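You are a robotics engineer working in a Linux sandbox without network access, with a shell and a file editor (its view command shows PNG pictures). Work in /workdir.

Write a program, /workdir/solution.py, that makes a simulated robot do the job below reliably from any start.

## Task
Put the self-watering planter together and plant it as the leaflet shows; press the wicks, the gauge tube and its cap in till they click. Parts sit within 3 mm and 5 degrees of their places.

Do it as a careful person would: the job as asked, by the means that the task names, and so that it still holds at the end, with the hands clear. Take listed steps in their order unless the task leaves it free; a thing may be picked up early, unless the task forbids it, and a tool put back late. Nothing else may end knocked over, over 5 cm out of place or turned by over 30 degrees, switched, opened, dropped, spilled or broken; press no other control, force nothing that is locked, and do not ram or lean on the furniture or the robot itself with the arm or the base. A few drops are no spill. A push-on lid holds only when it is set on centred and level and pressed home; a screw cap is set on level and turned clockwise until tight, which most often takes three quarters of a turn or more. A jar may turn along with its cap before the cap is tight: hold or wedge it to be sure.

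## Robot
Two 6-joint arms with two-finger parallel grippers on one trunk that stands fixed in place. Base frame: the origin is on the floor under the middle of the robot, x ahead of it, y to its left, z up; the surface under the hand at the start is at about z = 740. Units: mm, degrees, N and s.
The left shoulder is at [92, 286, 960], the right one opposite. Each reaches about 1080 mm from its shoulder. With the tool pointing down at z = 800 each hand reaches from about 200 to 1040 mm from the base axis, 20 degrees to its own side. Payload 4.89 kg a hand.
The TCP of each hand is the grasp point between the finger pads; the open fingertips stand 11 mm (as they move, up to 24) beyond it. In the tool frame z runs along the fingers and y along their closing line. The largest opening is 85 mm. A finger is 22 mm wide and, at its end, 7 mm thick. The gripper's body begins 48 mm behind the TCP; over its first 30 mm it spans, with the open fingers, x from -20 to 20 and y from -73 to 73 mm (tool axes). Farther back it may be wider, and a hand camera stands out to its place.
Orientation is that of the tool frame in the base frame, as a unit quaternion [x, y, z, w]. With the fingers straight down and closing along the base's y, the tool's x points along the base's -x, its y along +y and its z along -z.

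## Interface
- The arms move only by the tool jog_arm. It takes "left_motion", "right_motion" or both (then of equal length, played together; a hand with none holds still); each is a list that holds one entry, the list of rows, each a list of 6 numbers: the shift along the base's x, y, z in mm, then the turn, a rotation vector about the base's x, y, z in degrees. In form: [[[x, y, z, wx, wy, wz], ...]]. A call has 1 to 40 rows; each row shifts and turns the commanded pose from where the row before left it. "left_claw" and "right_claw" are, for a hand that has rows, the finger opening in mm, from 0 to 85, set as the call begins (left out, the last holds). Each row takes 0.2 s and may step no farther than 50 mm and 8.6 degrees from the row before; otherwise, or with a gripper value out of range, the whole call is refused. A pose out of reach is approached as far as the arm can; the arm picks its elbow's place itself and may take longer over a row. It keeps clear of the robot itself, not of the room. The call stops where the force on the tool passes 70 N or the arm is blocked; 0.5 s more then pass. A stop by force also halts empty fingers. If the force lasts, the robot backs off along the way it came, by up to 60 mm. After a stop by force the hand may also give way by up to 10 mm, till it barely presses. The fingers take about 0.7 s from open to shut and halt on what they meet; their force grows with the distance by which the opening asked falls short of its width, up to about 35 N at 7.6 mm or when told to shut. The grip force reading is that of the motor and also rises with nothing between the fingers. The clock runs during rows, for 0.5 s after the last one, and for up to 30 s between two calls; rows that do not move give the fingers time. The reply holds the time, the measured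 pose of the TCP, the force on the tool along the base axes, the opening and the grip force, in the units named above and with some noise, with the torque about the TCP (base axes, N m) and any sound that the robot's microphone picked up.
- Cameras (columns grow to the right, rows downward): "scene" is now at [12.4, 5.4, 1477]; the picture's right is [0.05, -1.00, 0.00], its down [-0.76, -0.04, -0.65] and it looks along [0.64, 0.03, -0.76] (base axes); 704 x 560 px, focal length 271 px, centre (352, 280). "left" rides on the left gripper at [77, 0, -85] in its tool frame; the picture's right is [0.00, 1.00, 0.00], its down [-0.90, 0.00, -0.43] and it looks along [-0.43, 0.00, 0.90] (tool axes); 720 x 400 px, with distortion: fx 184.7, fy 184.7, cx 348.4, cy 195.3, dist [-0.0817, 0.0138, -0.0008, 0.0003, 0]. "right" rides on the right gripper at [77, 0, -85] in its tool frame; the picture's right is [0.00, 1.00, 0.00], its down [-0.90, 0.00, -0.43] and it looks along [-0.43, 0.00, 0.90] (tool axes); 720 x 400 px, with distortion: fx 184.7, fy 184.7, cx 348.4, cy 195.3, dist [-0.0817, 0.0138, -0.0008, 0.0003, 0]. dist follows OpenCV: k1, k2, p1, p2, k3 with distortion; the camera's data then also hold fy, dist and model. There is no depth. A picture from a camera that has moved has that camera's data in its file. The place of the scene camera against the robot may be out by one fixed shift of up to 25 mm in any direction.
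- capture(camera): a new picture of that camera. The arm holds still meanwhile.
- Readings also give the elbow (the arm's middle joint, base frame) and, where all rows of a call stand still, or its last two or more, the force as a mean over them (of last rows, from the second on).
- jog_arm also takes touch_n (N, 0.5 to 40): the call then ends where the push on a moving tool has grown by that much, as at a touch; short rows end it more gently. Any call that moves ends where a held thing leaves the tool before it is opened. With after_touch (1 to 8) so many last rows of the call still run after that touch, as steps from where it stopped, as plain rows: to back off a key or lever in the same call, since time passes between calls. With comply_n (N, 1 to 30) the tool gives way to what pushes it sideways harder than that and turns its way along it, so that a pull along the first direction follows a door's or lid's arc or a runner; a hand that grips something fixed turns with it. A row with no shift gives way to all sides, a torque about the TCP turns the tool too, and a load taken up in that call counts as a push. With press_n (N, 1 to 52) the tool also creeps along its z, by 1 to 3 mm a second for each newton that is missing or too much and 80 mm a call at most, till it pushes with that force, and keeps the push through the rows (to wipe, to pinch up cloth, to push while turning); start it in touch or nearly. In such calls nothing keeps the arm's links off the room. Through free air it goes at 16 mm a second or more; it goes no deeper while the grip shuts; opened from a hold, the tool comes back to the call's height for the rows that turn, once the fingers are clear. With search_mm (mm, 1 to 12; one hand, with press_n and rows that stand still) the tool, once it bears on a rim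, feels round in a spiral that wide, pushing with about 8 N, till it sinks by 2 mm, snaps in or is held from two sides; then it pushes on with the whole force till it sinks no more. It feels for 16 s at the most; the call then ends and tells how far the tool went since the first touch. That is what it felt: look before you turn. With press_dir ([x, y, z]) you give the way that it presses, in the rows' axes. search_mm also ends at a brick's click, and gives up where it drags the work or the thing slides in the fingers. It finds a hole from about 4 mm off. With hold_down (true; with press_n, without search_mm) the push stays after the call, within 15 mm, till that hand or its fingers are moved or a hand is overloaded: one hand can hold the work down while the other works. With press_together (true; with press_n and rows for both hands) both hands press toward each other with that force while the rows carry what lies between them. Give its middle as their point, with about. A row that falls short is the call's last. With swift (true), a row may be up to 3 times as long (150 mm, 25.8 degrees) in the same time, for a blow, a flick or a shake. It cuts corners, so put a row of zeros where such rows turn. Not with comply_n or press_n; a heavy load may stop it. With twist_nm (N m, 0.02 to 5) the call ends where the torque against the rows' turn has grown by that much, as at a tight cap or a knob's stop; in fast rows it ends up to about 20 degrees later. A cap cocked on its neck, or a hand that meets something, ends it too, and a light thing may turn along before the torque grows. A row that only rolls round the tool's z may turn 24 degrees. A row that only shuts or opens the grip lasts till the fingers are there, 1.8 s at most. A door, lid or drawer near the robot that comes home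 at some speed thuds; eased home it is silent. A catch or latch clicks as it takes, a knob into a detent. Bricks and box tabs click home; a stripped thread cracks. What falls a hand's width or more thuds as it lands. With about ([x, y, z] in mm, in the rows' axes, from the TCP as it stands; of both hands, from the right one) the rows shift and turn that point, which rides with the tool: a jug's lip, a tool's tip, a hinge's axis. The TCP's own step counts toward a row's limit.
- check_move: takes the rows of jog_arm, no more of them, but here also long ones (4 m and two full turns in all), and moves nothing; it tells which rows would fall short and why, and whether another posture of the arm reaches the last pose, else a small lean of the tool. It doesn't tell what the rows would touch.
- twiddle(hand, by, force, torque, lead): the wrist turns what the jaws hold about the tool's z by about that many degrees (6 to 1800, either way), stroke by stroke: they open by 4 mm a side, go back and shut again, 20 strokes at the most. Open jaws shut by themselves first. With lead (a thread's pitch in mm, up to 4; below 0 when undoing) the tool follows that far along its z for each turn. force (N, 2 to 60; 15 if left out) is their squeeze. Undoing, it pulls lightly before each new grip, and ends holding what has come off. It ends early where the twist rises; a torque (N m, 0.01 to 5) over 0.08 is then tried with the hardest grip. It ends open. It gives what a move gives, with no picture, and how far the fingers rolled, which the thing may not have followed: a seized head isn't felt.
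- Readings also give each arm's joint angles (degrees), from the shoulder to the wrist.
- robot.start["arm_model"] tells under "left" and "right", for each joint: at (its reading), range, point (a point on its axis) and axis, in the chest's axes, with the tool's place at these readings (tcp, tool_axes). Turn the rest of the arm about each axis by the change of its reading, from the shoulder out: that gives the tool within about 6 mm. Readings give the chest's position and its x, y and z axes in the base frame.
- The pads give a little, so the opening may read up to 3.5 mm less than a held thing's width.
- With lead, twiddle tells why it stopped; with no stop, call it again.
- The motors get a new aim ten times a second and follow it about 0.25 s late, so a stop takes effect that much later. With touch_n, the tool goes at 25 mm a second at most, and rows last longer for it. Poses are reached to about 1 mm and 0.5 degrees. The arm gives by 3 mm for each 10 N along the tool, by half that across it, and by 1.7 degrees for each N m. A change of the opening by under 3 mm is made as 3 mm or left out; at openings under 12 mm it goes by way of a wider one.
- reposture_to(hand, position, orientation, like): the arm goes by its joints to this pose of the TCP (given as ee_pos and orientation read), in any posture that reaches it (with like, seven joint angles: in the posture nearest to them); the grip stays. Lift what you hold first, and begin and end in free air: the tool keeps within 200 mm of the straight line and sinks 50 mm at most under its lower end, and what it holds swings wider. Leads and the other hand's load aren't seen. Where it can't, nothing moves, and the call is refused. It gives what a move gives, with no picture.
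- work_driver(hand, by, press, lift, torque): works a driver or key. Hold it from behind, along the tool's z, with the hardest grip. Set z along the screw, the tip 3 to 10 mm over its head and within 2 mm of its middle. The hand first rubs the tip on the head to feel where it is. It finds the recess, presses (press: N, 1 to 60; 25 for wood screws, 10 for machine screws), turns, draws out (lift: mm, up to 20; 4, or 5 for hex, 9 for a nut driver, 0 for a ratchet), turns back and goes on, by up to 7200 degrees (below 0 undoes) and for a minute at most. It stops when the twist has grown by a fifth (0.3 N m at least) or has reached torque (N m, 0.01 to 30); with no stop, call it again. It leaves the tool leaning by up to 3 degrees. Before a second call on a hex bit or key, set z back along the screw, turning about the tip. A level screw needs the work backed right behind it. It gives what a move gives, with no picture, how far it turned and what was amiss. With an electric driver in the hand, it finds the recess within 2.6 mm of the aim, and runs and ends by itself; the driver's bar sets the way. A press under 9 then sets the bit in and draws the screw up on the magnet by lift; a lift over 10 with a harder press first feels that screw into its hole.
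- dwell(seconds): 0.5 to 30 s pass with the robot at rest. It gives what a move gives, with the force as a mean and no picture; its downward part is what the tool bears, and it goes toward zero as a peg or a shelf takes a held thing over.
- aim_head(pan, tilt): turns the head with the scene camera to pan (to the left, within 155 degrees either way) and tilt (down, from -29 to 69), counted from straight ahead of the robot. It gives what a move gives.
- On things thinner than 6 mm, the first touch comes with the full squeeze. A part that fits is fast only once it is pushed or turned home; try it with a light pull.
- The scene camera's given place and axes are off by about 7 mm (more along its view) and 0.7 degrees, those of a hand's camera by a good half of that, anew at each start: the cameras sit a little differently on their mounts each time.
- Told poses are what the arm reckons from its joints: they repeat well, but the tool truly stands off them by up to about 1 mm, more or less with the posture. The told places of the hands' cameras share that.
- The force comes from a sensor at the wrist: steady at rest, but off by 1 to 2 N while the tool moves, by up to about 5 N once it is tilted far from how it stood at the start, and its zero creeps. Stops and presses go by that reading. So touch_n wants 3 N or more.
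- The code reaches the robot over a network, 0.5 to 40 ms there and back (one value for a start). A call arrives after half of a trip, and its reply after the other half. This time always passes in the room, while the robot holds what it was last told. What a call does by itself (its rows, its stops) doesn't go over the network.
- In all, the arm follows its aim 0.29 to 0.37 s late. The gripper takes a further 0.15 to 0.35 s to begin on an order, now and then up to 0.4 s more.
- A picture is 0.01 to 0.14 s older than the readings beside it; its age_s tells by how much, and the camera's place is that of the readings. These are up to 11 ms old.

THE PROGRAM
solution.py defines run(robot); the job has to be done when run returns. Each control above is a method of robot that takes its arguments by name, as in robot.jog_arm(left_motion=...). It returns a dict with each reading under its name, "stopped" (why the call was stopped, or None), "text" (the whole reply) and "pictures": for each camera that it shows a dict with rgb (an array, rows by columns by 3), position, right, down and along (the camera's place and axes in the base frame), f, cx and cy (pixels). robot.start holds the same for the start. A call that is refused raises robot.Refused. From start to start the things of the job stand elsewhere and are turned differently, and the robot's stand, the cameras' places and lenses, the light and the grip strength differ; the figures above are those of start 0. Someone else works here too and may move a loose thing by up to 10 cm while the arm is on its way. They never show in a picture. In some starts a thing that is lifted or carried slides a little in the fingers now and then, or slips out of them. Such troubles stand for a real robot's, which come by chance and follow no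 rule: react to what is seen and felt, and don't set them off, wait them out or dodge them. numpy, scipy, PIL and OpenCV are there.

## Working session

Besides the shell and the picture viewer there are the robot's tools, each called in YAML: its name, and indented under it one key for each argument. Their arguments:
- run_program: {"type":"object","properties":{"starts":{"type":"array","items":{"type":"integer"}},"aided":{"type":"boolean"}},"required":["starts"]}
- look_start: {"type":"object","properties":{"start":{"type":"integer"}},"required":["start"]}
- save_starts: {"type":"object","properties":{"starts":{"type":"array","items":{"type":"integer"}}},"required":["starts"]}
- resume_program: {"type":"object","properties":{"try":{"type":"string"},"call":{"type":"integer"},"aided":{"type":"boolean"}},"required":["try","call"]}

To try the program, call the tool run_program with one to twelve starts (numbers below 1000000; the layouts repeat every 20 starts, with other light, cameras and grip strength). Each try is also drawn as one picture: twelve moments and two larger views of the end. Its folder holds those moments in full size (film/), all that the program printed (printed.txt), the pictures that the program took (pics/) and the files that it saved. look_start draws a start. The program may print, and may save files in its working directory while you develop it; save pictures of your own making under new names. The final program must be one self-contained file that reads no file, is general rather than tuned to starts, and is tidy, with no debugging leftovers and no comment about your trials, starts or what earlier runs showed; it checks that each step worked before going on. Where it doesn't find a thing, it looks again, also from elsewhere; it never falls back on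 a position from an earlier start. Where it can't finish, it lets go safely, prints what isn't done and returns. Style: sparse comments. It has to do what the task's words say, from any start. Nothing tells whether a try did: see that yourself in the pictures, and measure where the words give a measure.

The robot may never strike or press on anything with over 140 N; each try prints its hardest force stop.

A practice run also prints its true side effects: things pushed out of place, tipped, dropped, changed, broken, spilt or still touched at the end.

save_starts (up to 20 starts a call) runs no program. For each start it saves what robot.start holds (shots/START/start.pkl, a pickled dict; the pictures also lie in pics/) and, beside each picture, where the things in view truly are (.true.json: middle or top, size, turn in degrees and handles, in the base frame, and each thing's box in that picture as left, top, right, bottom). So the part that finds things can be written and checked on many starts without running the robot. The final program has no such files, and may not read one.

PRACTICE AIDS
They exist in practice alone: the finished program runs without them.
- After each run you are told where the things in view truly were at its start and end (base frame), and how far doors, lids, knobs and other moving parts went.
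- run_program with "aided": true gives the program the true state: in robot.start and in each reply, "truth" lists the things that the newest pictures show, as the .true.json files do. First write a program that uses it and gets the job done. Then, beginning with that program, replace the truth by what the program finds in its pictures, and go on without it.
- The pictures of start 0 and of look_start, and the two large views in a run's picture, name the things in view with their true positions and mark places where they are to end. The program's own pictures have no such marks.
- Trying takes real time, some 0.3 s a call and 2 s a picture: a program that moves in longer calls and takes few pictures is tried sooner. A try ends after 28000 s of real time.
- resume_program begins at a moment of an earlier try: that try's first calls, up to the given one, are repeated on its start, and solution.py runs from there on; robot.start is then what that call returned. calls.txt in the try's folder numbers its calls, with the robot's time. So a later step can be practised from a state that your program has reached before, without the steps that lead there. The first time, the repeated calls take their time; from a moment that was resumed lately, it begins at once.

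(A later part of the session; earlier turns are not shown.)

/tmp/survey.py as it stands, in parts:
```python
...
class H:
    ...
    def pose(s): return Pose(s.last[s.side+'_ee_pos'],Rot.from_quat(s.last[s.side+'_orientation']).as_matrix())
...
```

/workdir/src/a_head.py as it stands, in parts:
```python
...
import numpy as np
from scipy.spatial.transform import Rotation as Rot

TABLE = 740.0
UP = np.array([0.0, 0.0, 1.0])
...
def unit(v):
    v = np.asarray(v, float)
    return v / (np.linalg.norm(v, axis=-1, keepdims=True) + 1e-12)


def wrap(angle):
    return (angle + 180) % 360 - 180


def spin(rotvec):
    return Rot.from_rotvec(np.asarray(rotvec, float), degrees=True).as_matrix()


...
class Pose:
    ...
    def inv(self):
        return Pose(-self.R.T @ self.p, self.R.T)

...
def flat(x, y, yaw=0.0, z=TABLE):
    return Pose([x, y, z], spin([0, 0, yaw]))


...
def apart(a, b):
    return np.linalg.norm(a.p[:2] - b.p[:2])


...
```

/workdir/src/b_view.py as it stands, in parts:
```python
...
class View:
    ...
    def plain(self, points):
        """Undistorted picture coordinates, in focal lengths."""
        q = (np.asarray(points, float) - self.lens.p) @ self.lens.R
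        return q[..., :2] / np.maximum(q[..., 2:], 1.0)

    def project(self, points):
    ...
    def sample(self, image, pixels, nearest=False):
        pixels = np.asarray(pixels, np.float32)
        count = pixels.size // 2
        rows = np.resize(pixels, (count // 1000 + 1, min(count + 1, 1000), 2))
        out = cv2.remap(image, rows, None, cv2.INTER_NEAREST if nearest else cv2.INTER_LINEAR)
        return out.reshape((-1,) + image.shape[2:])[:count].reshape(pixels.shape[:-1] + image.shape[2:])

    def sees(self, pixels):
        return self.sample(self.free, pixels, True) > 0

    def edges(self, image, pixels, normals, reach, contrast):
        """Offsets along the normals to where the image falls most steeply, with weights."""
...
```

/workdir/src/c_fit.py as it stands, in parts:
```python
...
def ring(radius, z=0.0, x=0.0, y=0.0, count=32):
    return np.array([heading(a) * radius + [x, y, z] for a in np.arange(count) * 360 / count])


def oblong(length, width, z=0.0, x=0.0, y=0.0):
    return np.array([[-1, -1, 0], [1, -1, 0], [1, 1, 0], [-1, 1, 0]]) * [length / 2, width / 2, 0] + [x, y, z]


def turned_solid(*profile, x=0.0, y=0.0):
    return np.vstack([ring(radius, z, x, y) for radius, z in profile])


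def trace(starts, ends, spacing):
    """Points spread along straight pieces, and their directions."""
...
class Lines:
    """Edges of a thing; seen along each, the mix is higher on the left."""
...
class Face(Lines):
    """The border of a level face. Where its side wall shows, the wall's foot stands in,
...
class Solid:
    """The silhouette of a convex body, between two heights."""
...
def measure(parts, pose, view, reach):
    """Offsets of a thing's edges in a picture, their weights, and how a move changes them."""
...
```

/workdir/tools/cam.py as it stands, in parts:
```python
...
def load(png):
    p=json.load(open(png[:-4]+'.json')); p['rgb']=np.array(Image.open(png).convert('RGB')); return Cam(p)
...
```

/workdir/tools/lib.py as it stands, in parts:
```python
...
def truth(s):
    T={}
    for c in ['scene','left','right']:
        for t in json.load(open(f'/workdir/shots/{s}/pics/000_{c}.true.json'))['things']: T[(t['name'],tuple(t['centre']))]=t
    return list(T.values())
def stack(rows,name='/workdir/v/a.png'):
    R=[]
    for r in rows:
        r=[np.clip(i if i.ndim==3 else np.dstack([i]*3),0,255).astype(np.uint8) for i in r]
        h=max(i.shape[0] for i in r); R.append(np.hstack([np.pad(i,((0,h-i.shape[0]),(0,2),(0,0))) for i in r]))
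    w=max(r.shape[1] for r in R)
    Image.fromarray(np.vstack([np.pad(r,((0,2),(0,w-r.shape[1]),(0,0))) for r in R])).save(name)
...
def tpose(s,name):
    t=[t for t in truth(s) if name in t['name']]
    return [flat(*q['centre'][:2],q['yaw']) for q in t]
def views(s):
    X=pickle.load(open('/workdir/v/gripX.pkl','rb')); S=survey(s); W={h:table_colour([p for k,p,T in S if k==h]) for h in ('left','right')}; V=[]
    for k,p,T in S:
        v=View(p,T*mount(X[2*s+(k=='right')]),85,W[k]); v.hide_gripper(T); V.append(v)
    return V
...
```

View /workdir/v/a.png

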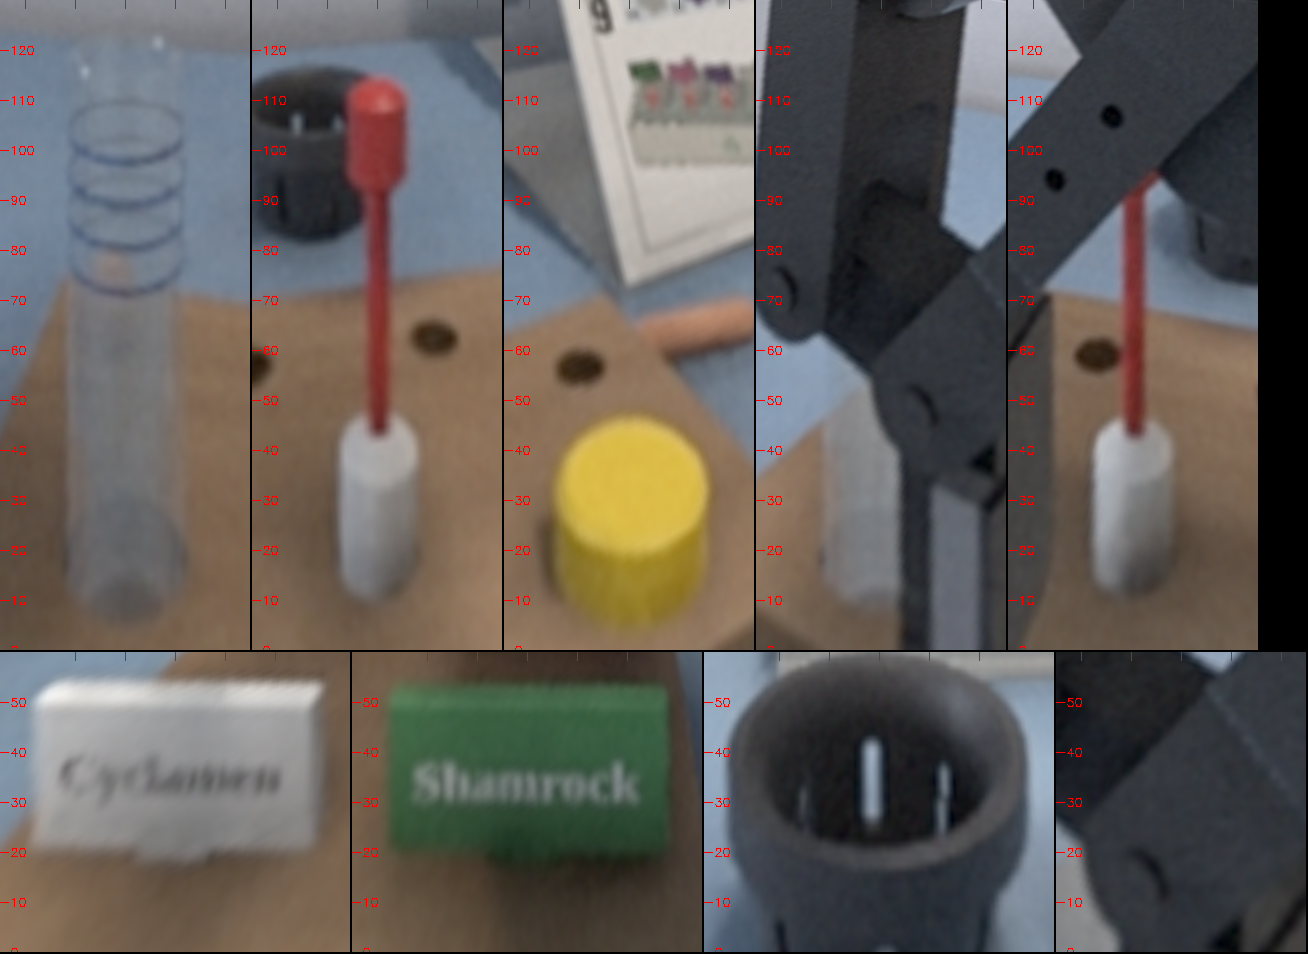

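```bash
cd /workdir
cat > src/d_kinds.py <<'E'


# ---------------------------------------------------------------- the parts

(OTHER, BLUE, CREAM, GREY, MOSS, WOOD, CLAY, RED, YELLOW, BLACK, LEAF, PINK, PURPLE) = range(13)
PLANTS = ("green", "pink", "purple", "white")
STATIONS = (-138.0, -64.0, 10.0, 84.0)
GAUGE, ROW, RAIL = 150.0, 12.0, -40.0
WICK_HOLES = [(-50.0, y) for y in (-75.0, -25.0, 25.0, 75.0)]
LABEL_SLOTS = [(x, y) for x in (-40.0, 40.0) for y in (-22.0, 22.0)]


def colours(view):
    """Each pixel's colour class."""
    if "colours" not in view.layers:
        c = np.log(cv2.GaussianBlur(view.raw, (0, 0), 0.7) / view.white + 0.02)
        warm, green = c[..., 0] - c[..., 2], c[..., 1] - (c[..., 0] + c[..., 2]) / 2
        light = np.exp(c.mean(2))
        rules = [(RED, (warm > 0.92) & (green < -0.2) & (light > 0.4)),
                 (YELLOW, (warm > 0.85) & (green > 0.15)),
                 (LEAF, green > 0.3),
                 (PINK, (green < -0.22) & (warm > 0.55)),
                 (PURPLE, green < -0.22),
                 (CLAY, (warm > 0.95) & (light > 0.35)),
                 (WOOD, (warm > 0.6) & (light > 0.35)),
                 (MOSS, (green > 0.1) & (light > 0.25)),
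                 (BLUE, (warm < 0.14) & (light > 0.33)),
                 (BLACK, light < 0.5),
                 (CREAM, (warm > 0.26) & (light > 0.85)),
                 (GREY, light > 0)]
        view.layers["colours"] = np.select([r for _, r in rules], [n for n, _ in rules]).astype(np.uint8)
    return view.layers["colours"]


def patch(length, width, z, x=0.0, y=0.0):
    xs, ys = (np.linspace(-s / 2, s / 2, int(s / 3) + 1) for s in (length, width))
    return box(xs + x, ys + y, [z])


def border(length, width, z, x=0.0, y=0.0):
    corners = oblong(length, width, z, x, y)
    return trace(corners, np.roll(corners, -1, 0), 3)[0]


def slab(length, width, low, high, x=0.0, y=0.0):
    return np.vstack([oblong(length, width, z, x, y) for z in (low, high)])


def rod(radius, low, high, x=0.0, y=0.0):
    """A body for clearance: half sizes, middle, rounding of the upright edges."""
    return np.array([radius, radius, (high - low) / 2]), np.array([x, y, (high + low) / 2]), radius


def brick(length, width, low, high, x=0.0, y=0.0):
    return np.array([length, width, high - low]) / 2, np.array([x, y, (high + low) / 2]), 0.0


class Kind:
    """edges are matched in pictures; marks (colours, points, weight) find it in a plan."""

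    def __init__(self, name, edges, bodies, marks=(), yaws=(0,), stiffness=LEVEL, least=0.5):
        self.name, self.edges, self.bodies, self.marks = name, edges, bodies, marks
        self.yaws, self.stiffness, self.least = yaws, stiffness, least
        corners = np.vstack([middle + half * s for half, middle, _ in bodies for s in (-1, 1)])
        self.cloud = np.vstack([
            turned_solid((r, m[2] - h[2]), (r, m[2] + h[2]), x=m[0], y=m[1])[::2] if r
            else m + box(*np.outer(h, (-1, 1))) for h, m, r in bodies])
        self.radius = np.linalg.norm(self.cloud[:, :2], axis=1).max()
        self.height = corners[:, 2].max()


def board(name, length, width, height, x, extra=()):
    woody = (WOOD, CLAY)
    return Kind(name, [Face(oblong(length, width, height, x), WARM, 0.3, only=False), *extra],
                [brick(length, width, 0, height, x)],
                [(woody, patch(length - 8, width - 8, height, x), 1.0),
                 (woody, border(length + 16, width + 16, height, x), -1.0),
                 ((BLUE,), border(length + 30, width + 30, 0, x), 0.4)], range(0, 360, 6), least=0.65)


HOLES = [(26.7, x) for x in STATIONS] + [(12.3, GAUGE)]
RIM = [Face(oblong(382, 116, 75), LIGHT, 0.3)]
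SOCKETS = [Face(ring(r, 19, x, ROW, 20), LIGHT, 0.3, only=True)
           for r, x in [(11.6, x) for x in STATIONS] + [(17, GAUGE)]]
TROUGH = Kind(
    "trough", RIM + [Face(oblong(368.7, 102.7, 74)[::-1], LIGHT, 0.3, only=True)] + SOCKETS,
    [brick(382, 13, 0, 66, 0, s * 51.5) for s in (-1, 1)] + [brick(13, 116, 0, 66, s * 184.5) for s in (-1, 1)]
    + [brick(382, 7, 0, 75, 0, s * 54.5) for s in (-1, 1)] + [brick(7, 116, 0, 75, s * 187.5) for s in (-1, 1)]
    + [brick(382, 116, 0, 19)],
    [((CREAM,), border(374, 108, 75), 1.0), ((CREAM,), border(404, 138, 75), -0.7),
     ((BLUE,), border(420, 154, 0), 0.4)], range(0, 180, 4), least=0.7)

PLATE = np.array([p for p in patch(356, 90, 8) if all(np.hypot(p[0] - x, p[1] - ROW) > r + 3 for r, x in HOLES)])
DECK_HOLES = [Face(ring(r, 8, x, ROW)[::-1], GREEN, 0.2, only=False) for r, x in HOLES]
DECK_SLOTS = [Face(oblong(15, 5, 25, x, RAIL)[::-1], LIGHT, 0.15, spacing=1.6) for x in STATIONS]
DECK = Kind(
    "deck", [Face(oblong(366.3, 100.4, 8), GREEN, 0.2, only=False)] + DECK_HOLES + DECK_SLOTS,
    [brick(366, 100, 0, 8), brick(346, 14, 0, 25, 0, RAIL)],
    [((MOSS,), PLATE, 1.2), ((MOSS,), np.vstack([ring(r * 0.6, 8, x, ROW) for r, x in HOLES]), -0.7),
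     ((MOSS,), border(380, 114, 8), -0.5)], range(0, 360, 3), least=0.55)

RACK = board("parts rack", 96, 190, 19.3, -25)
RACK.marks += [((YELLOW,), ring(7, 33, 0, 60), 0.6)]
LABEL_RACK = board("label rack", 152, 84, 20.5, 0)
LABEL_RACK.marks += [((LEAF, PINK, PURPLE), np.vstack([patch(40, 0, 38, x, y) for x, y in LABEL_SLOTS]), 0.8)]
LABEL_RACK.yaws = range(0, 180, 6)

SHEET = np.array([[0, -210, 5], [150, -210, 265], [150, 210, 265], [0, 210, 5]], float)
LEAFLET = Kind(
    "leaflet", [Lines(SHEET, np.roll(SHEET, -1, 0), (1.0, 0.0, -0.5), 0.3, 8.0)],
    [brick(300 - x, 420, 0, 5 + (x + 5) * 260 / 150, 150 + x / 2) for x in range(0, 150, 5)],
    [(shades, patch(0, width, 5 + x * 260 / 150, x + dx, y), weight / 3)
     for x in (4, 50, 100) for shades, width, dx, y, weight in (
         ((CREAM,), 400, 0, 0, 1.5), ((CREAM,), 15, 0, 228, -0.5), ((CREAM,), 15, 0, -228, -0.5))]
    + [((CREAM,), patch(0, 400, 0, -12), -0.7)], range(-30, 31, 5), least=0.4)

BASKET = Kind(
    "basket", [Solid(turned_solid((21.3, 0), (29.3, 33), (29.3, 44)), DARK, 0.2, (32, 45))],
    [rod(25, 0, 33), rod(29.5, 33, 44)],
    [((BLACK,), ring(26, 44), 0.6), ((BLACK,), ring(17, 10), 0.5), ((BLACK,), ring(36, 44), -0.4),
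     ((LEAF, PINK, PURPLE, MOSS), ring(9, 80), -0.8), ((BLUE,), ring(42, 0), 0.3)], stiffness=ROUND, least=0.6)

BALL = Solid(turned_solid((18, 0), (21.7, 40), (21.7, 52)), (0.0, -0.3, -0.7), 0.2, (1, 52.1))
SEEDLING = Kind(
    "seedling", [BALL], [rod(22, 0, 52), rod(24, 52, 104)],
    [((BLUE,), ring(11, 12), -0.4), ((BLUE,), ring(11, 80), -0.5), ((BLACK,), ring(14, 35), 0.5),
     ((LEAF, PINK, PURPLE, MOSS), ring(11, 72), 0.7), ((BLUE,), ring(36, 0), 0.3), ((BLUE,), ring(36, 60), 0.3)],
    stiffness=ROUND, least=0.4)

WICK_SHAPE = turned_solid((5, 0), (6, 1.5), (6, 31), (3.4, 38))
LYING = Pose([-19, 0, 6], spin([0, 90, 0]))
WICK = Kind("wick", [Solid(WICK_SHAPE, (1.0, -0.3, -0.7), 0.3, spacing=1.0)], [rod(6, 0, 38)], stiffness=ROUND)
LYING_WICK = Kind(
    "wick", [Solid(LYING(WICK_SHAPE), WARM, 0.4, spacing=1.0)], [brick(38, 12, 0, 12)],
    [((CLAY, WOOD), patch(28, 4, 6), 1.0), ((CLAY, WOOD), border(54, 28, 6), -1.0),
     ((BLUE,), border(56, 30, 0), 0.3)], range(0, 180, 15), least=0.55)


class Thing:
    def __init__(self, kind, pose, colour=""):
        self.kind, self.pose, self.colour = kind, pose, colour

    def __str__(self):
        return f"{self.colour} {self.kind.name}".strip()

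    def distance(self, points):
        """How far each point is from the thing; below 0 inside it."""
        local = self.pose.inv()(points)
        best = np.inf
        for half, middle, rounding in self.kind.bodies:
            q = abs(local - middle) - half
            flat_q = q[..., :2] + rounding
            side = np.linalg.norm(np.maximum(flat_q, 0), axis=-1) + np.minimum(flat_q.max(-1), 0) - rounding
            outside = np.hypot(np.maximum(side, 0), np.maximum(q[..., 2], 0))
            best = np.minimum(best, outside + np.minimum(np.maximum(side, q[..., 2]), 0))
        return best


class Plan:
    """Colour votes of several views, on level grids over a part of the table."""

    CELL = 3.0

    def __init__(self, views, low=(200, -640), high=(1240, 700)):
        self.views = views
        self.xs, self.ys = (np.arange(a, b, self.CELL) for a, b in zip(low, high))
        self.levels = {}

    def share(self, shades, z):
        if z not in self.levels:
            grid = np.stack(np.meshgrid(self.xs, self.ys, [TABLE + z], indexing="ij"), -1)[:, :, 0]
            votes = np.zeros((13,) + grid.shape[:2], np.float32)
            votes[OTHER] = 1e-3
            rows, columns = np.indices(grid.shape[:2])
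            for view in self.views:
                pixels, ray = view.project(grid), grid - view.lens.p
                weight = np.maximum(-unit(ray)[..., 2], 0) ** 4 * view.sees(pixels)
                weight *= (ray @ view.lens.z > 20) * (abs(view.plain(grid)).max(-1) < 2.5)
                votes[view.sample(colours(view), pixels, True), rows, columns] += weight
            self.levels[z] = (votes / votes.sum(0)).astype(np.float16)
        return self.levels[z][list(shades)].sum(0, dtype=np.float32)

    def search(self, kind, count=6):
        """The likeliest poses of a kind of thing, with their scores."""
        half = int(max(np.linalg.norm(points[:, :2], axis=1).max() for _, points, _ in kind.marks) / self.CELL) + 2
        maps = [self.share(shades, points[0, 2]) for shades, points, _ in kind.marks]
        scores = np.zeros((len(kind.yaws),) + maps[0].shape, np.float32)
        for score, yaw in zip(scores, kind.yaws):
            for share, (_, points, weight) in zip(maps, kind.marks):
                cells = (flat(0, 0, yaw)(points)[:, :2] / self.CELL).round().astype(int) + half
                kernel = np.zeros((2 * half + 1,) * 2, np.float32)
                np.add.at(kernel, tuple(cells.T), weight / len(cells))
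                score += cv2.filter2D(share, -1, kernel, borderType=cv2.BORDER_CONSTANT)
        best, found = scores.max(0), []
        while len(found) < count and best.max() > kind.least:
            i, j = np.unravel_index(best.argmax(), best.shape)
            found.append((flat(self.xs[i], self.ys[j], kind.yaws[scores[:, i, j].argmax()]), float(best[i, j])))
            cv2.circle(best, (int(j), int(i)), int(max(kind.radius, 16) / self.CELL), -9, -1)
        return found
E
cat > /tmp/a.py <<'E'
exec(open('/workdir/tools/lib.py').read())
ims=[]
pal=np.array([[0,0,0],[60,90,160],[255,250,220],[150,150,150],[60,120,70],[150,100,50],[255,140,60],[255,0,0],[255,255,0],[20,20,20],[60,220,60],[255,80,170],[130,40,170]])
for k in (TROUGH,DECK,RACK,LABEL_RACK,LEAFLET,BASKET,SEEDLING,LYING_WICK): k.least=.2
for s in map(int,sys.argv[1:]):
    t=time.time(); V=views(s); P=Plan(V); o=f'{s}:'
    for k,n in ((TROUGH,2),(DECK,2),(RACK,2),(LABEL_RACK,2),(LEAFLET,2),(BASKET,6),(SEEDLING,6),(LYING_WICK,5)):
        f=P.search(k,n); o+=f' {k.name[:4]} '+','.join(f'{100*q:.0f}' for p,q in f)
        if k is LEAFLET: p,q=fit(k.edges,f[0][0],V); o+=f'{p.p[:2].round()}{p.yaw:.0f} {q:.2f}'
    print(o,round(time.time()-t))
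    ims.append(np.einsum('cij,ck->ijk',P.levels[6].astype(np.float32),pal)[::-1,::-1])
stack([ims[i:i+3] for i in range(0,min(len(ims),9),3)])
E
python /tmp/a.py 0 1 3 4 5 8 9 14 16
```

```text
0: trou 102,87 deck 104,38 part 167,94 labe 158,87 leaf 140,62[867.  69.]-0 0.97 bask 101,99,97,90,73,72 seed 154,149,132,104,72,69 wick 129,129,127,79,76 13
1: trou 113,64 deck 111,42 part 165,85 labe 138,81 leaf 116,60[917.  20.]-0 0.95 bask 107,107,106,93,91,81 seed 152,152,136,113,95,81 wick 128,125,93,84,84 13
3: trou 118,63 deck 118,42 part 170,89 labe 148,80 leaf 134,54[808.  22.]-1 0.97 bask 113,104,96,93,84,82 seed 148,141,133,121,79,78 wick 127,118,87,86,79 13
4: trou 122,65 deck 110,40 part 168,79 labe 134,87 leaf 136,50[795.  15.]1 0.95 bask 120,108,101,80,79,77 seed 151,143,131,111,85,80 wick 119,111,107,82,81 13
5: trou 113,66 deck 97,35 part 167,86 labe 145,83 leaf 120,51[867. -30.]0 0.96 bask 113,100,100,85,81,80 seed 149,148,128,109,73,69 wick 125,114,103,85,81 13
8: trou 115,74 deck 95,32 part 166,83 labe 135,80 leaf 114,55[917.  20.]-0 0.97 bask 101,96,93,87,84,79 seed 147,145,131,115,74,74 wick 124,114,90,88,80 13
9: trou 109,62 deck 106,38 part 166,83 labe 138,86 leaf 143,34[817.  19.]0 0.93 bask 113,106,97,94,80,80 seed 150,137,132,114,81,81 wick 118,116,113,77,73 13
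14: trou 118,70 deck 107,39 part 168,83 labe 148,84 leaf 123,56[916.  91.]0 0.96 bask 119,111,98,95,90,84 seed 148,140,128,109,88,79 wick 122,122,119,88,78 14
16: trou 102,74 deck 82,30 part 167,83 labe 139,85 leaf 109,66[904.  12.]0 0.97 bask 108,105,103,91,80,78 seed 148,143,128,110,79,78 wick 122,121,98,86,85 14
```

View /workdir/v/a.png

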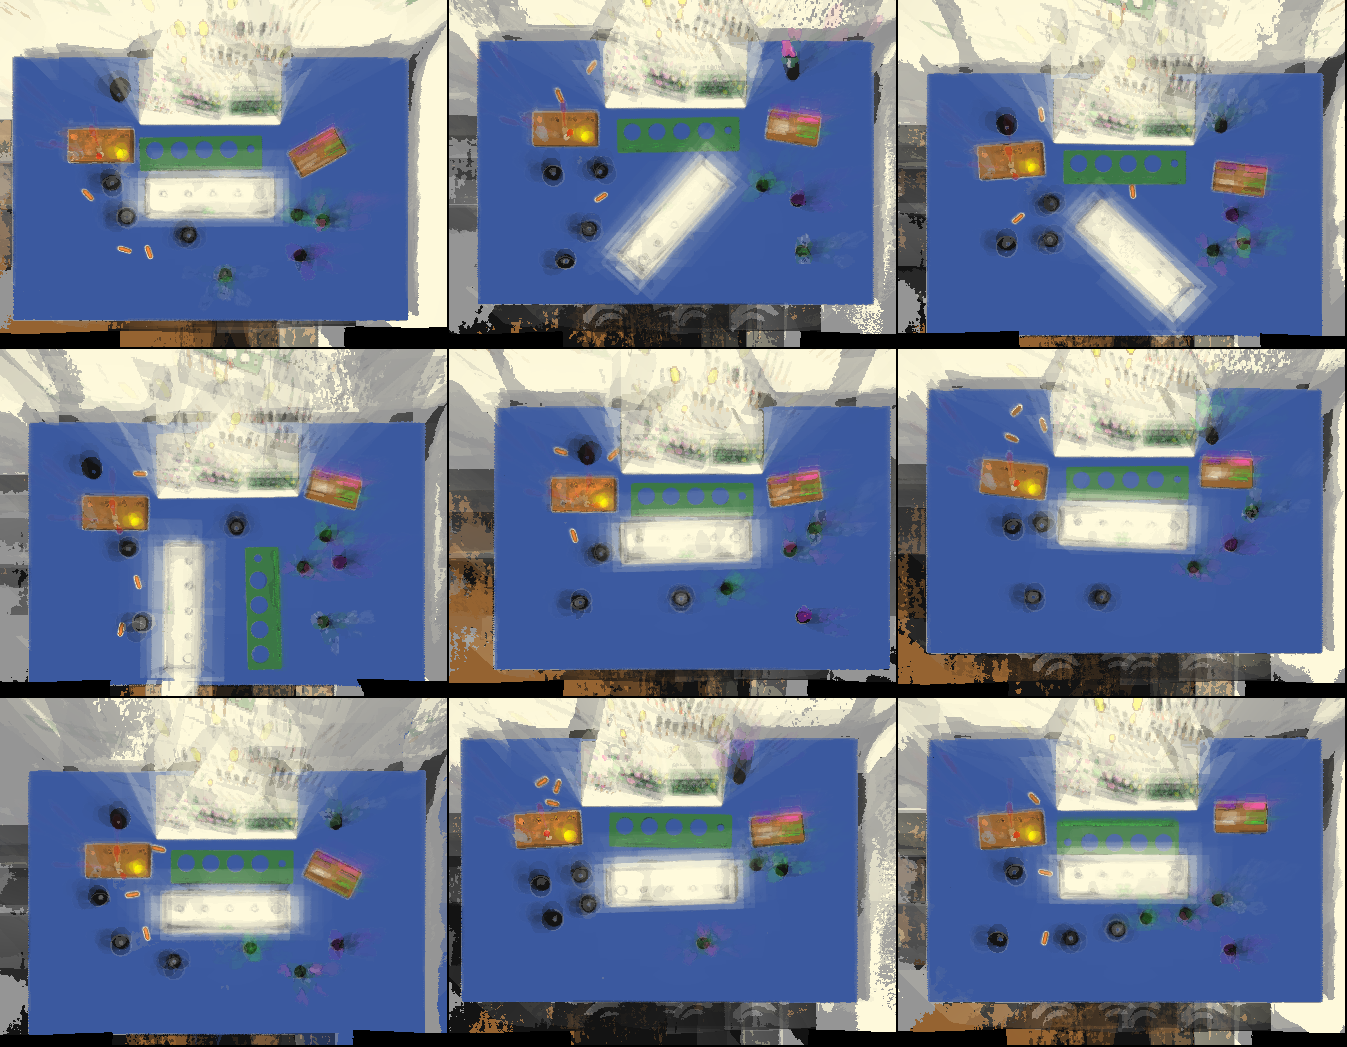

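```bash
cd /workdir; python - <<'E'
s=open('/workdir/src/d_kinds.py').read()
s=s.replace('''    [brick(300 - x, 420, 0, 5 + (x + 5) * 260 / 150, 150 + x / 2) for x in range(0, 150, 5)],
''','''    [brick(200, 422, 0, 267, 98)],
''')
s=s.replace('''range(-30, 31, 5), least=0.4)
''','''range(-30, 31, 5), least=0.75)
LEAFLET.slope = np.array([-0.866, 0.0, 0.5])
''')
s=s.replace('''        self.yaws, self.stiffness, self.least = yaws, stiffness, least
''','''        self.yaws, self.stiffness, self.least = yaws, stiffness, least
        self.slope = None
''')
s=s.replace('''np.minimum(np.maximum(side, q[..., 2]), 0))
        return best
''','''np.minimum(np.maximum(side, q[..., 2]), 0))
        return best if self.kind.slope is None else np.maximum(best, local @ self.kind.slope - 5)
''')
s=s.replace('''

class Thing:''','''
CLEAR = (0.0, 0.0, 0.0)
TUBE = Kind("gauge tube", [], [rod(11.5, 0, 114)], stiffness=ROUND)
REDNESS = (1.0, -1.0, 0.0)
FLOAT = Kind("float", [Solid(turned_solid((5.7, 89), (5.7, 105), (3.5, 108)), REDNESS, 0.3, spacing=1.0),
                       Solid(turned_solid((2.3, 35), (2.3, 89)), REDNESS, 0.3, (42, 80))],
             [rod(7.7, 0, 108)], stiffness=ROUND)
CAP = Kind("cap", [Solid(turned_solid((15.3, 0), (15.3, 14)), (0.0, 0.8, -1.0), 0.4)], [rod(15.3, 0, 14)],
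           [((YELLOW,), ring(9, 14), 1.0)], stiffness=ROUND)
LABELS = {colour: Kind("label", [Solid(slab(56, 4, 16, 44), mix, 0.2, (16.5, 45))], [brick(56, 5, 16, 44), brick(14, 4, 0, 16)])
          for colour, mix in zip(PLANTS, ((-0.7, 1.0, -0.3), (0.5, -1.0, 0.5), (0.3, -1.0, 0.7), (0.0, 0.3, 0.7)))}


class Thing:''').replace('CLEAR = (0.0, 0.0, 0.0)\n','')
s=s.replace('''

class Plan:''','''

def showing(views, points, shades):
    """The share of the points' sightings that have one of the colours."""
    hits = total = 0.0
    for view in views:
        pixels, ray = view.project(points), points - view.lens.p
        weight = view.sees(pixels) * (ray @ view.lens.z > 20) / np.sum(ray * ray, 1) ** 2
        hits += weight @ np.isin(view.sample(colours(view), pixels, True), shades)
        total += weight.sum()
    return hits / total if total else 0.0


class Plan:''')
open('/workdir/src/d_kinds.py','w').write(s)
E
cat > src/e_scene.py <<'E'


# ---------------------------------------------------------------- what stands where

LEAVES = {"green": ((LEAF,), 85), "pink": ((PINK,), 95), "purple": ((PURPLE,), 80), "white": ((GREY, CREAM), 95)}
PAINT = {"green": (LEAF, MOSS), "pink": (PINK,), "purple": (PURPLE,), "white": (GREY, CREAM)}
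WANTED = ((LEAFLET, 1), (TROUGH, 1), (DECK, 1), (RACK, 1), (LABEL_RACK, 1), (SEEDLING, 4), (BASKET, 4))


def near(views, pose, count):
    return sorted(views, key=lambda v: np.linalg.norm(v.lens.p - pose.p))[:count]


def half_turn(pose):
    return pose * flat(0, 0, 180, 0)


def mismatch(parts, pose, views):
    rows = np.vstack([measure(parts, pose, view, 3) for view in views])
    return np.mean(1 - rows[:, 1] * np.exp(-(rows[:, 0] / 0.8) ** 2)) if len(rows) else 1.0


def refine(kind, guess, views):
    """Fits a thing to the pictures, either way round where a plan can't tell."""
    views = near(views, guess, 12 if kind.radius > 80 else 4)
    guesses = [guess, half_turn(guess)] if kind in (TROUGH, LYING_WICK) else [guess]
    fits = [fit(kind.edges, g, views, kind.stiffness) for g in guesses]
    pose, quality = min(fits, key=lambda f: mismatch(SOCKETS if kind is TROUGH else kind.edges, f[0], views))
    if kind is LABEL_RACK and pose.R[1, 0] > 0:
        pose = half_turn(pose)
    return pose, quality


def foliage(views, pose, colour):
    shades, z = LEAVES[colour]
    return showing(views, pose(np.vstack([ring(r, z, count=12) for r in (4, 9)])), shades)


class Scene:
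    def __init__(self):
        self.things = []
        self.low, self.high = np.array([200.0, -560.0]), np.array([1100.0, 660.0])

    def all(self, *kinds):
        return [t for t in self.things if t.kind in kinds]

    def one(self, kind):
        return self.all(kind)[0]

    def add(self, kind, pose, colour=""):
        self.things.append(Thing(kind, pose, colour))
        return self.things[-1]

    def find_table(self, views):
        plan = Plan(views)
        blue = plan.share((BLUE,), 0) > 0.5
        spans = [axis[blue.sum(1 - i) * Plan.CELL > 250] for i, axis in enumerate((plan.xs, plan.ys))]
        if min(map(len, spans)) > 100:
            self.low, self.high = np.array([s[0] for s in spans]), np.array([s[-1] for s in spans])

    def sightings(self, kind, plan, skip=()):
        """Poses of things of a kind that stand free on the table and are not known yet."""
        for guess, _ in plan.search(kind, 30):
            core = guess.p + UP * 5
            if np.any(core[:2] < self.low) or np.any(core[:2] > self.high):
                continue
            if all(t.distance(core) > 5 for t in self.things if t not in skip):
                pose, quality = refine(kind, guess, plan.views)
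                if quality > 0.45 and apart(pose, guess) < 15:
                    yield pose

    def read(self, views):
        """Finds every part anew; returns the names of those that are missing."""
        self.things = []
        self.find_table(views)
        plan = Plan(views, self.low - 120, self.high + 120)
        for kind, count in WANTED:
            for _, pose in zip(range(count), self.sightings(kind, plan)):
                self.add(kind, pose)
        missing = [kind.name for kind, count in WANTED if len(self.all(kind)) < count]
        if missing:
            return missing
        self.read_racks(views)
        for _, pose in zip(range(4 - len(self.all(WICK))), self.sightings(LYING_WICK, plan)):
            self.add(LYING_WICK, pose)
        seedlings = self.all(SEEDLING)
        scores = [[foliage(views, s.pose, c) for c in PLANTS] for s in seedlings]
        for seedling, index in zip(seedlings, linear_sum_assignment(scores, maximize=True)[1]):
            seedling.colour = PLANTS[index]
        return ["wick"] * (4 - len(self.all(WICK, LYING_WICK)))

    def read_racks(self, views):
        rack = self.one(RACK).pose
        for kind, place in ((TUBE, (0, -60, 5)), (FLOAT, (0, 0, 5)), (CAP, (0, 60, 19.3))):
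            self.add(kind, rack * Pose(place))
        for x, y in WICK_HOLES:
            if showing(views, rack(ring(2, 37, x, y, 8)), (CLAY,)) > 0.25:
                self.add(WICK, rack * Pose([x, y, 5]))
        places = [self.one(LABEL_RACK).pose * Pose([x, y, 7]) for x, y in LABEL_SLOTS]
        scores = [[showing(views, p(patch(44, 0, 39)), PAINT[c]) for c in PLANTS] for p in places]
        for place, index in zip(places, linear_sum_assignment(scores, maximize=True)[1]):
            self.add(LABELS[PLANTS[index]], place, PLANTS[index])

    def clearance(self, balls, skip=(), enough=40.0):
        """The least distance from balls (x, y, z, radius) to the things and the walls."""
        points, radii = balls[:, :3], balls[:, 3]
        best = min(enough, (self.high[0] + 35 - points[:, 0] - radii).min(),
                   (points[:, 1] - radii - self.low[1] + 35).min(), (points[:, 2] - radii - TABLE).min() * 20)
        for thing in self.things:
            if thing not in skip:
                offset = points - thing.pose.p
                size = np.hypot(thing.kind.radius, thing.kind.height)
                close = (offset[:, 2] - radii < best + (thing.kind.height if thing.pose.R[2, 2] > 0.999 else size))
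                close &= np.hypot(offset[:, 0], offset[:, 1]) - radii < size + best
                if close.any():
                    best = min(best, (thing.distance(points[close]) - radii[close]).min())
        return best
E
sed -i 's/^from scipy.spatial.transform/from scipy.optimize import linear_sum_assignment\n&/' src/a_head.py
cat > tools/scenes.py <<'E'
exec(open('/workdir/tools/lib.py').read())
for s in map(int,sys.argv[1:]):
    t=time.time(); V=views(s); S=Scene(); miss=S.read(V); o=f'{s} {miss} {S.low}{S.high}'; worst={}
    for q in truth(s):
        n=q['name']; c=[t_ for t_ in S.things if t_.kind.name.split()[-1] in n and t_.colour in n and 'rack' not in t_.kind.name]
        if not c: o+=' NO '+n; continue
        b=min(c,key=lambda t_:np.linalg.norm(t_.pose.p[:2]-q['centre'][:2])); e=np.linalg.norm(b.pose.p[:2]-q['centre'][:2]); k=b.kind.name[:4]
        worst[k]=max(worst.get(k,0),e)
        if b.kind.stiffness is LEVEL and abs(wrap(b.pose.yaw-q['yaw']))>1.5: o+=f' YAW {n} {wrap(b.pose.yaw-q["yaw"]):.0f}'
    print(o,' '.join(f'{k}{e:.1f}' for k,e in sorted(worst.items())),len(S.all(WICK)),[tuple(np.r_[w.pose.p[:2],w.pose.yaw].round().astype(int).tolist()) for w in S.all(LYING_WICK)],round(time.time()-t))
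    names={id(v):k for k,v in globals().items() if isinstance(v,Kind)}; names.update({id(v):f'LABELS["{k}"]' for k,v in LABELS.items()})
    pickle.dump((S.low,S.high,[(names[id(t_.kind)],t_.pose.p,t_.pose.R,t_.colour) for t_ in S.things]),open(f'v/scene{s}.pkl','wb'))
E
cat >> tools/lib.py <<'E'
def scene(s):
    S=Scene(); S.low,S.high,T=pickle.load(open(f'/workdir/v/scene{s}.pkl','rb'))
    for k,p,R,c in T: S.add(eval(k),Pose(p,R),c)
    return S
E
export OMP_NUM_THREADS=1 OPENBLAS_NUM_THREADS=1; python tools/scenes.py $(seq 0 9) > /tmp/o1 2>&1 & python tools/scenes.py $(seq 10 19) > /tmp/o2 2>&1; wait; cat /tmp/o1 /tmp/o2
python - <<'E'
import pickle
m=pickle.load(open('/workdir/shots/0/start.pkl','rb'))['arm_model']
for k in ('left','right'):
    j=m[k]; j=j['joints'] if isinstance(j,dict) and 'joints' in j else j
    print([q['range'] for q in j])
E
```

```text
0 [] [ 278. -529.][1073.  665.] bask0.9 deck0.2 floa0.5 labe0.8 seed1.6 trou0.4 wick171.2 2 [(484, 253, 20), (491, 326, 74)] 16
1 [] [ 326. -577.][1121.  617.] bask0.6 deck0.8 floa0.6 labe0.8 seed1.4 trou0.4 wick0.9 1 [(648, 243, -57), (953, 368, 23), (1039, 271, -35)] 16
2 [] [ 278. -529.][1070.  665.] bask0.7 deck0.2 floa0.7 labe1.3 seed2.4 trou0.5 wick0.6 2 [(917, 345, -19), (723, 444, -13)] 16
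3 [] [ 227. -577.][1022.  617.] bask0.8 deck0.6 floa0.9 labe0.8 seed1.6 trou0.1 wick0.6 1 [(584, 338, -49), (666, -5, 7), (894, 270, -171)] 15
4 ['label rack', 'basket'] [ 227. -577.][1022.  617.] NO gauge float NO green plant label NO pink plant label NO purple plant label NO white plant label NO clay wick bask225.7 deck0.3 seed2.0 trou0.6 0 [] 14
5 [] [ 278. -628.][1073.  566.] bask1.5 deck0.5 floa0.3 labe0.8 seed1.5 trou0.4 wick0.3 2 [(679, 324, 17), (931, 363, -107)] 17
6 ['label rack'] [ 275. -577.][1073.  617.] NO gauge float NO green plant label NO pink plant label NO purple plant label NO white plant label NO clay wick bask1.2 deck0.7 seed1.8 trou0.7 0 [] 15
7 ['label rack', 'basket'] [ 275. -529.][1073.  668.] NO gauge float NO green plant label NO pink plant label NO purple plant label NO white plant label NO clay wick bask139.1 deck1.0 seed1.9 trou0.6 0 [] 16
8 ['label rack'] [ 326. -577.][1124.  617.] NO gauge float NO green plant label NO pink plant label NO purple plant label NO white plant label NO clay wick bask0.7 deck0.7 seed1.6 trou0.4 0 [] 15
9 ['label rack'] [ 227. -640.][1025.  617.] NO gauge float NO green plant label NO pink plant label NO purple plant label NO white plant label NO clay wick bask0.9 deck0.2 seed2.3 trou0.4 0 [] 16
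10 [] [ 227. -577.][1019.  614.] bask2.5 deck1.8 floa1.7 labe1.6 seed2.8 trou1.5 wick1.8 1 [(448, 179, -37), (480, 240, -5), (815, 368, 168)] 15
11 [] [ 227. -580.][1022.  617.] bask0.7 deck0.5 floa0.2 labe1.2 seed1.7 trou0.5 wick0.6 1 [(387, 297, -61), (614, 285, 70), (657, 274, -78)] 15
12 [] [ 227. -577.][1022.  617.] bask0.7 deck0.6 floa0.2 labe0.2 seed2.1 trou0.7 wick0.2 1 [(852, 384, -102), (648, 258, -178), (651, 301, -177)] 16
13 [] [ 275. -577.][1073.  617.] YAW clay wick -2 bask1.6 deck0.5 floa0.2 labe0.4 seed1.3 trou0.2 wick0.4 1 [(701, 353, 125), (621, 322, 99), (610, 253, 61)] 15
14 ['label rack'] [ 326. -529.][1124.  665.] NO gauge float NO green plant label NO pink plant label NO purple plant label NO white plant label NO clay wick bask0.7 deck0.4 seed1.4 trou0.5 0 [] 15
15 ['label rack'] [ 326. -529.][1124.  668.] NO gauge float NO green plant label NO pink plant label NO purple plant label NO white plant label NO clay wick bask1.1 deck0.5 seed1.9 trou0.4 0 [] 15
16 ['deck', 'label rack'] [ 326. -577.][1124.  614.] NO planter deck NO gauge float NO green plant label NO pink plant label NO purple plant label NO white plant label NO clay wick bask0.7 seed1.7 trou0.3 0 [] 15
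17 [] [ 227. -577.][1022.  617.] bask3.4 deck0.4 floa0.8 labe0.6 seed2.0 trou0.6 wick0.4 1 [(509, 410, 179), (887, 346, -18), (850, 297, 155)] 16
18 [] [ 275. -631.][1073.  569.] bask1.2 deck1.3 floa0.2 labe1.0 seed3.1 trou0.2 wick0.2 1 [(576, 244, -161), (901, 329, 15), (776, 183, -36)] 16
19 ['label rack'] [ 326. -529.][1124.  668.] NO gauge float NO green plant label NO pink plant label NO purple plant label NO white plant label NO clay wick bask0.7 deck0.5 seed1.7 trou0.3 0 [] 16Traceback (most recent call last):
  File "<stdin>", line 5, in <module>
TypeError: string indices must be integers, not 'str'
```

```bash
cd /workdir; cat > /tmp/a.py <<'E'
exec(open('/workdir/tools/lib.py').read())
for s in map(int,sys.argv[1:]):
    V=views(s); S=Scene(); S.find_table(V); P=Plan(V,S.low-120,S.high+120); o=f'{s}:'
    for k,n in ((DECK,1),(LABEL_RACK,1),(BASKET,6),(SEEDLING,5)):
        o+=' '+k.name[:4]
        for g,q in [f for f in P.search(k,40) if (f[0].p[:2]>S.low).all() and (f[0].p[:2]<S.high).all()][:n]:
            p,u=refine(k,g,V); o+=f' {100*q:.0f}/{100*u:.0f}/{apart(p,g):.0f}'
    r=tpose(s,'float')[0]
    print(o,[round(showing(V,r(ring(2,37,x,y,8)),(CLAY,)),2) for x,y in WICK_HOLES],[round(showing(V,r(ring(3,19,x,y,8)),(BLACK,)),2) for x,y in WICK_HOLES])
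m=pickle.load(open('/workdir/shots/0/start.pkl','rb'))['arm_model']['left']
if s==16: print(str(m)[:700])
E
export OMP_NUM_THREADS=1 OPENBLAS_NUM_THREADS=1; python /tmp/a.py 0 4 5 7 > /tmp/o1 2>&1 & python /tmp/a.py 2 9 17 16 > /tmp/o2 2>&1; wait; cat /tmp/o1 /tmp/o2 | sed 's/np.float64//g'
```

```text
0: deck 104/67/1 labe 158/72/4 bask 101/84/2 99/77/4 97/85/2 90/72/4 63/84/26 61/7/5 seed 154/72/2 149/83/2 132/65/6 104/50/5 72/17/1 [(0.91), (0.31), (0.0), (0.18)] [(0.01), (0.26), (0.49), (0.51)]
4: deck 110/75/1 labe 134/41/2 bask 120/99/0 108/41/5 101/75/3 79/49/2 71/100/28 seed 151/75/4 143/82/1 131/64/3 111/67/4 85/32/6 [(0.63), (0.0), (0.0), (0.0)] [(0.19), (0.65), (0.66), (0.76)]
5: deck 97/57/1 labe 145/50/1 bask 113/83/4 100/71/2 100/71/2 85/51/4 71/87/24 seed 149/67/2 148/91/4 128/67/7 109/59/5 73/23/3 [(0.58), (0.1), (0.02), (0.26)] [(0.12), (0.62), (0.74), (0.78)]
7: deck 103/59/2 labe 142/39/4 bask 107/91/4 99/87/4 94/43/5 93/94/4 seed 149/74/2 148/58/1 125/52/2 107/63/7 77/30/5 [(0.61), (0.03), (0.0), (0.0)] [(0.05), (0.42), (0.44), (0.51)]
2: deck 106/72/1 labe 141/47/3 bask 121/87/2 117/82/1 104/72/1 97/77/1 73/10/11 73/5/11 seed 151/58/1 147/75/0 127/62/2 120/76/5 81/27/5 [(0.83), (0.17), (0.0), (0.2)] [(0.04), (0.39), (0.49), (0.57)]
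9: deck 106/68/1 labe 138/43/1 bask 113/83/2 106/77/2 97/89/2 94/78/3 seed 150/77/2 137/70/4 132/71/4 114/66/7 81/34/0 [(0.44), (0.0), (0.0), (0.05)] [(0.02), (0.63), (0.63), (0.73)]
17: deck 105/68/0 labe 155/61/3 bask 100/48/6 94/47/4 93/78/3 92/67/4 seed 152/66/5 143/85/3 130/66/5 103/52/5 74/24/6 [(0.73), (0.0), (0.0), (0.0)] [(0.15), (0.63), (0.74), (0.74)]
16: deck 82/43/5 labe 139/36/5 bask 108/85/1 105/92/4 103/68/0 91/62/3 66/8/10 62/9/6 seed 148/68/2 143/77/3 128/57/4 110/67/5 79/28/4 [(0.66), (0.0), (0.06), (0.2)] [(0.01), (0.51), (0.56), (0.67)]
{'at': [-13.58, -0.37, 0.0, 106.22, 105.85, 89.98, -13.61], 'range': [[-170.0, 170.0], [-95.0, 112.0], [0.0, 0.0], [2.0, 164.0], [-66.0, 273.0], [-170.0, 170.0], [-175.0, 175.0]], 'point': [[60.0, 420.0, 0.0], [92.4, 285.9, 0.0], [92.4, 285.9, 0.0], [59.0, 412.6, 425.0], [425.6, 501.1, 317.9], [455.4, 377.6, 317.9], [552.6, 401.1, 217.9]], 'axis': [[0.0, 0.0, -1.0], [-0.2348, 0.9721, 0.0], [0.0, 0.0, 0.0], [-0.2348, 0.9721, 0.0], [0.2348, -0.9721, 0.0], [0.9721, 0.2348, -0.0001], [0.0, 0.0004, 1.0]], 'slides': [False, False, False, False, False, False, False], 'tcp': [552.6, 401.0, 75.8], 'tool_axes': [[-1.0, 0.0006, 0.0], [0.0006, 1.0, -0.0004], [0.0, -0.0004, -1.0]]}
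```

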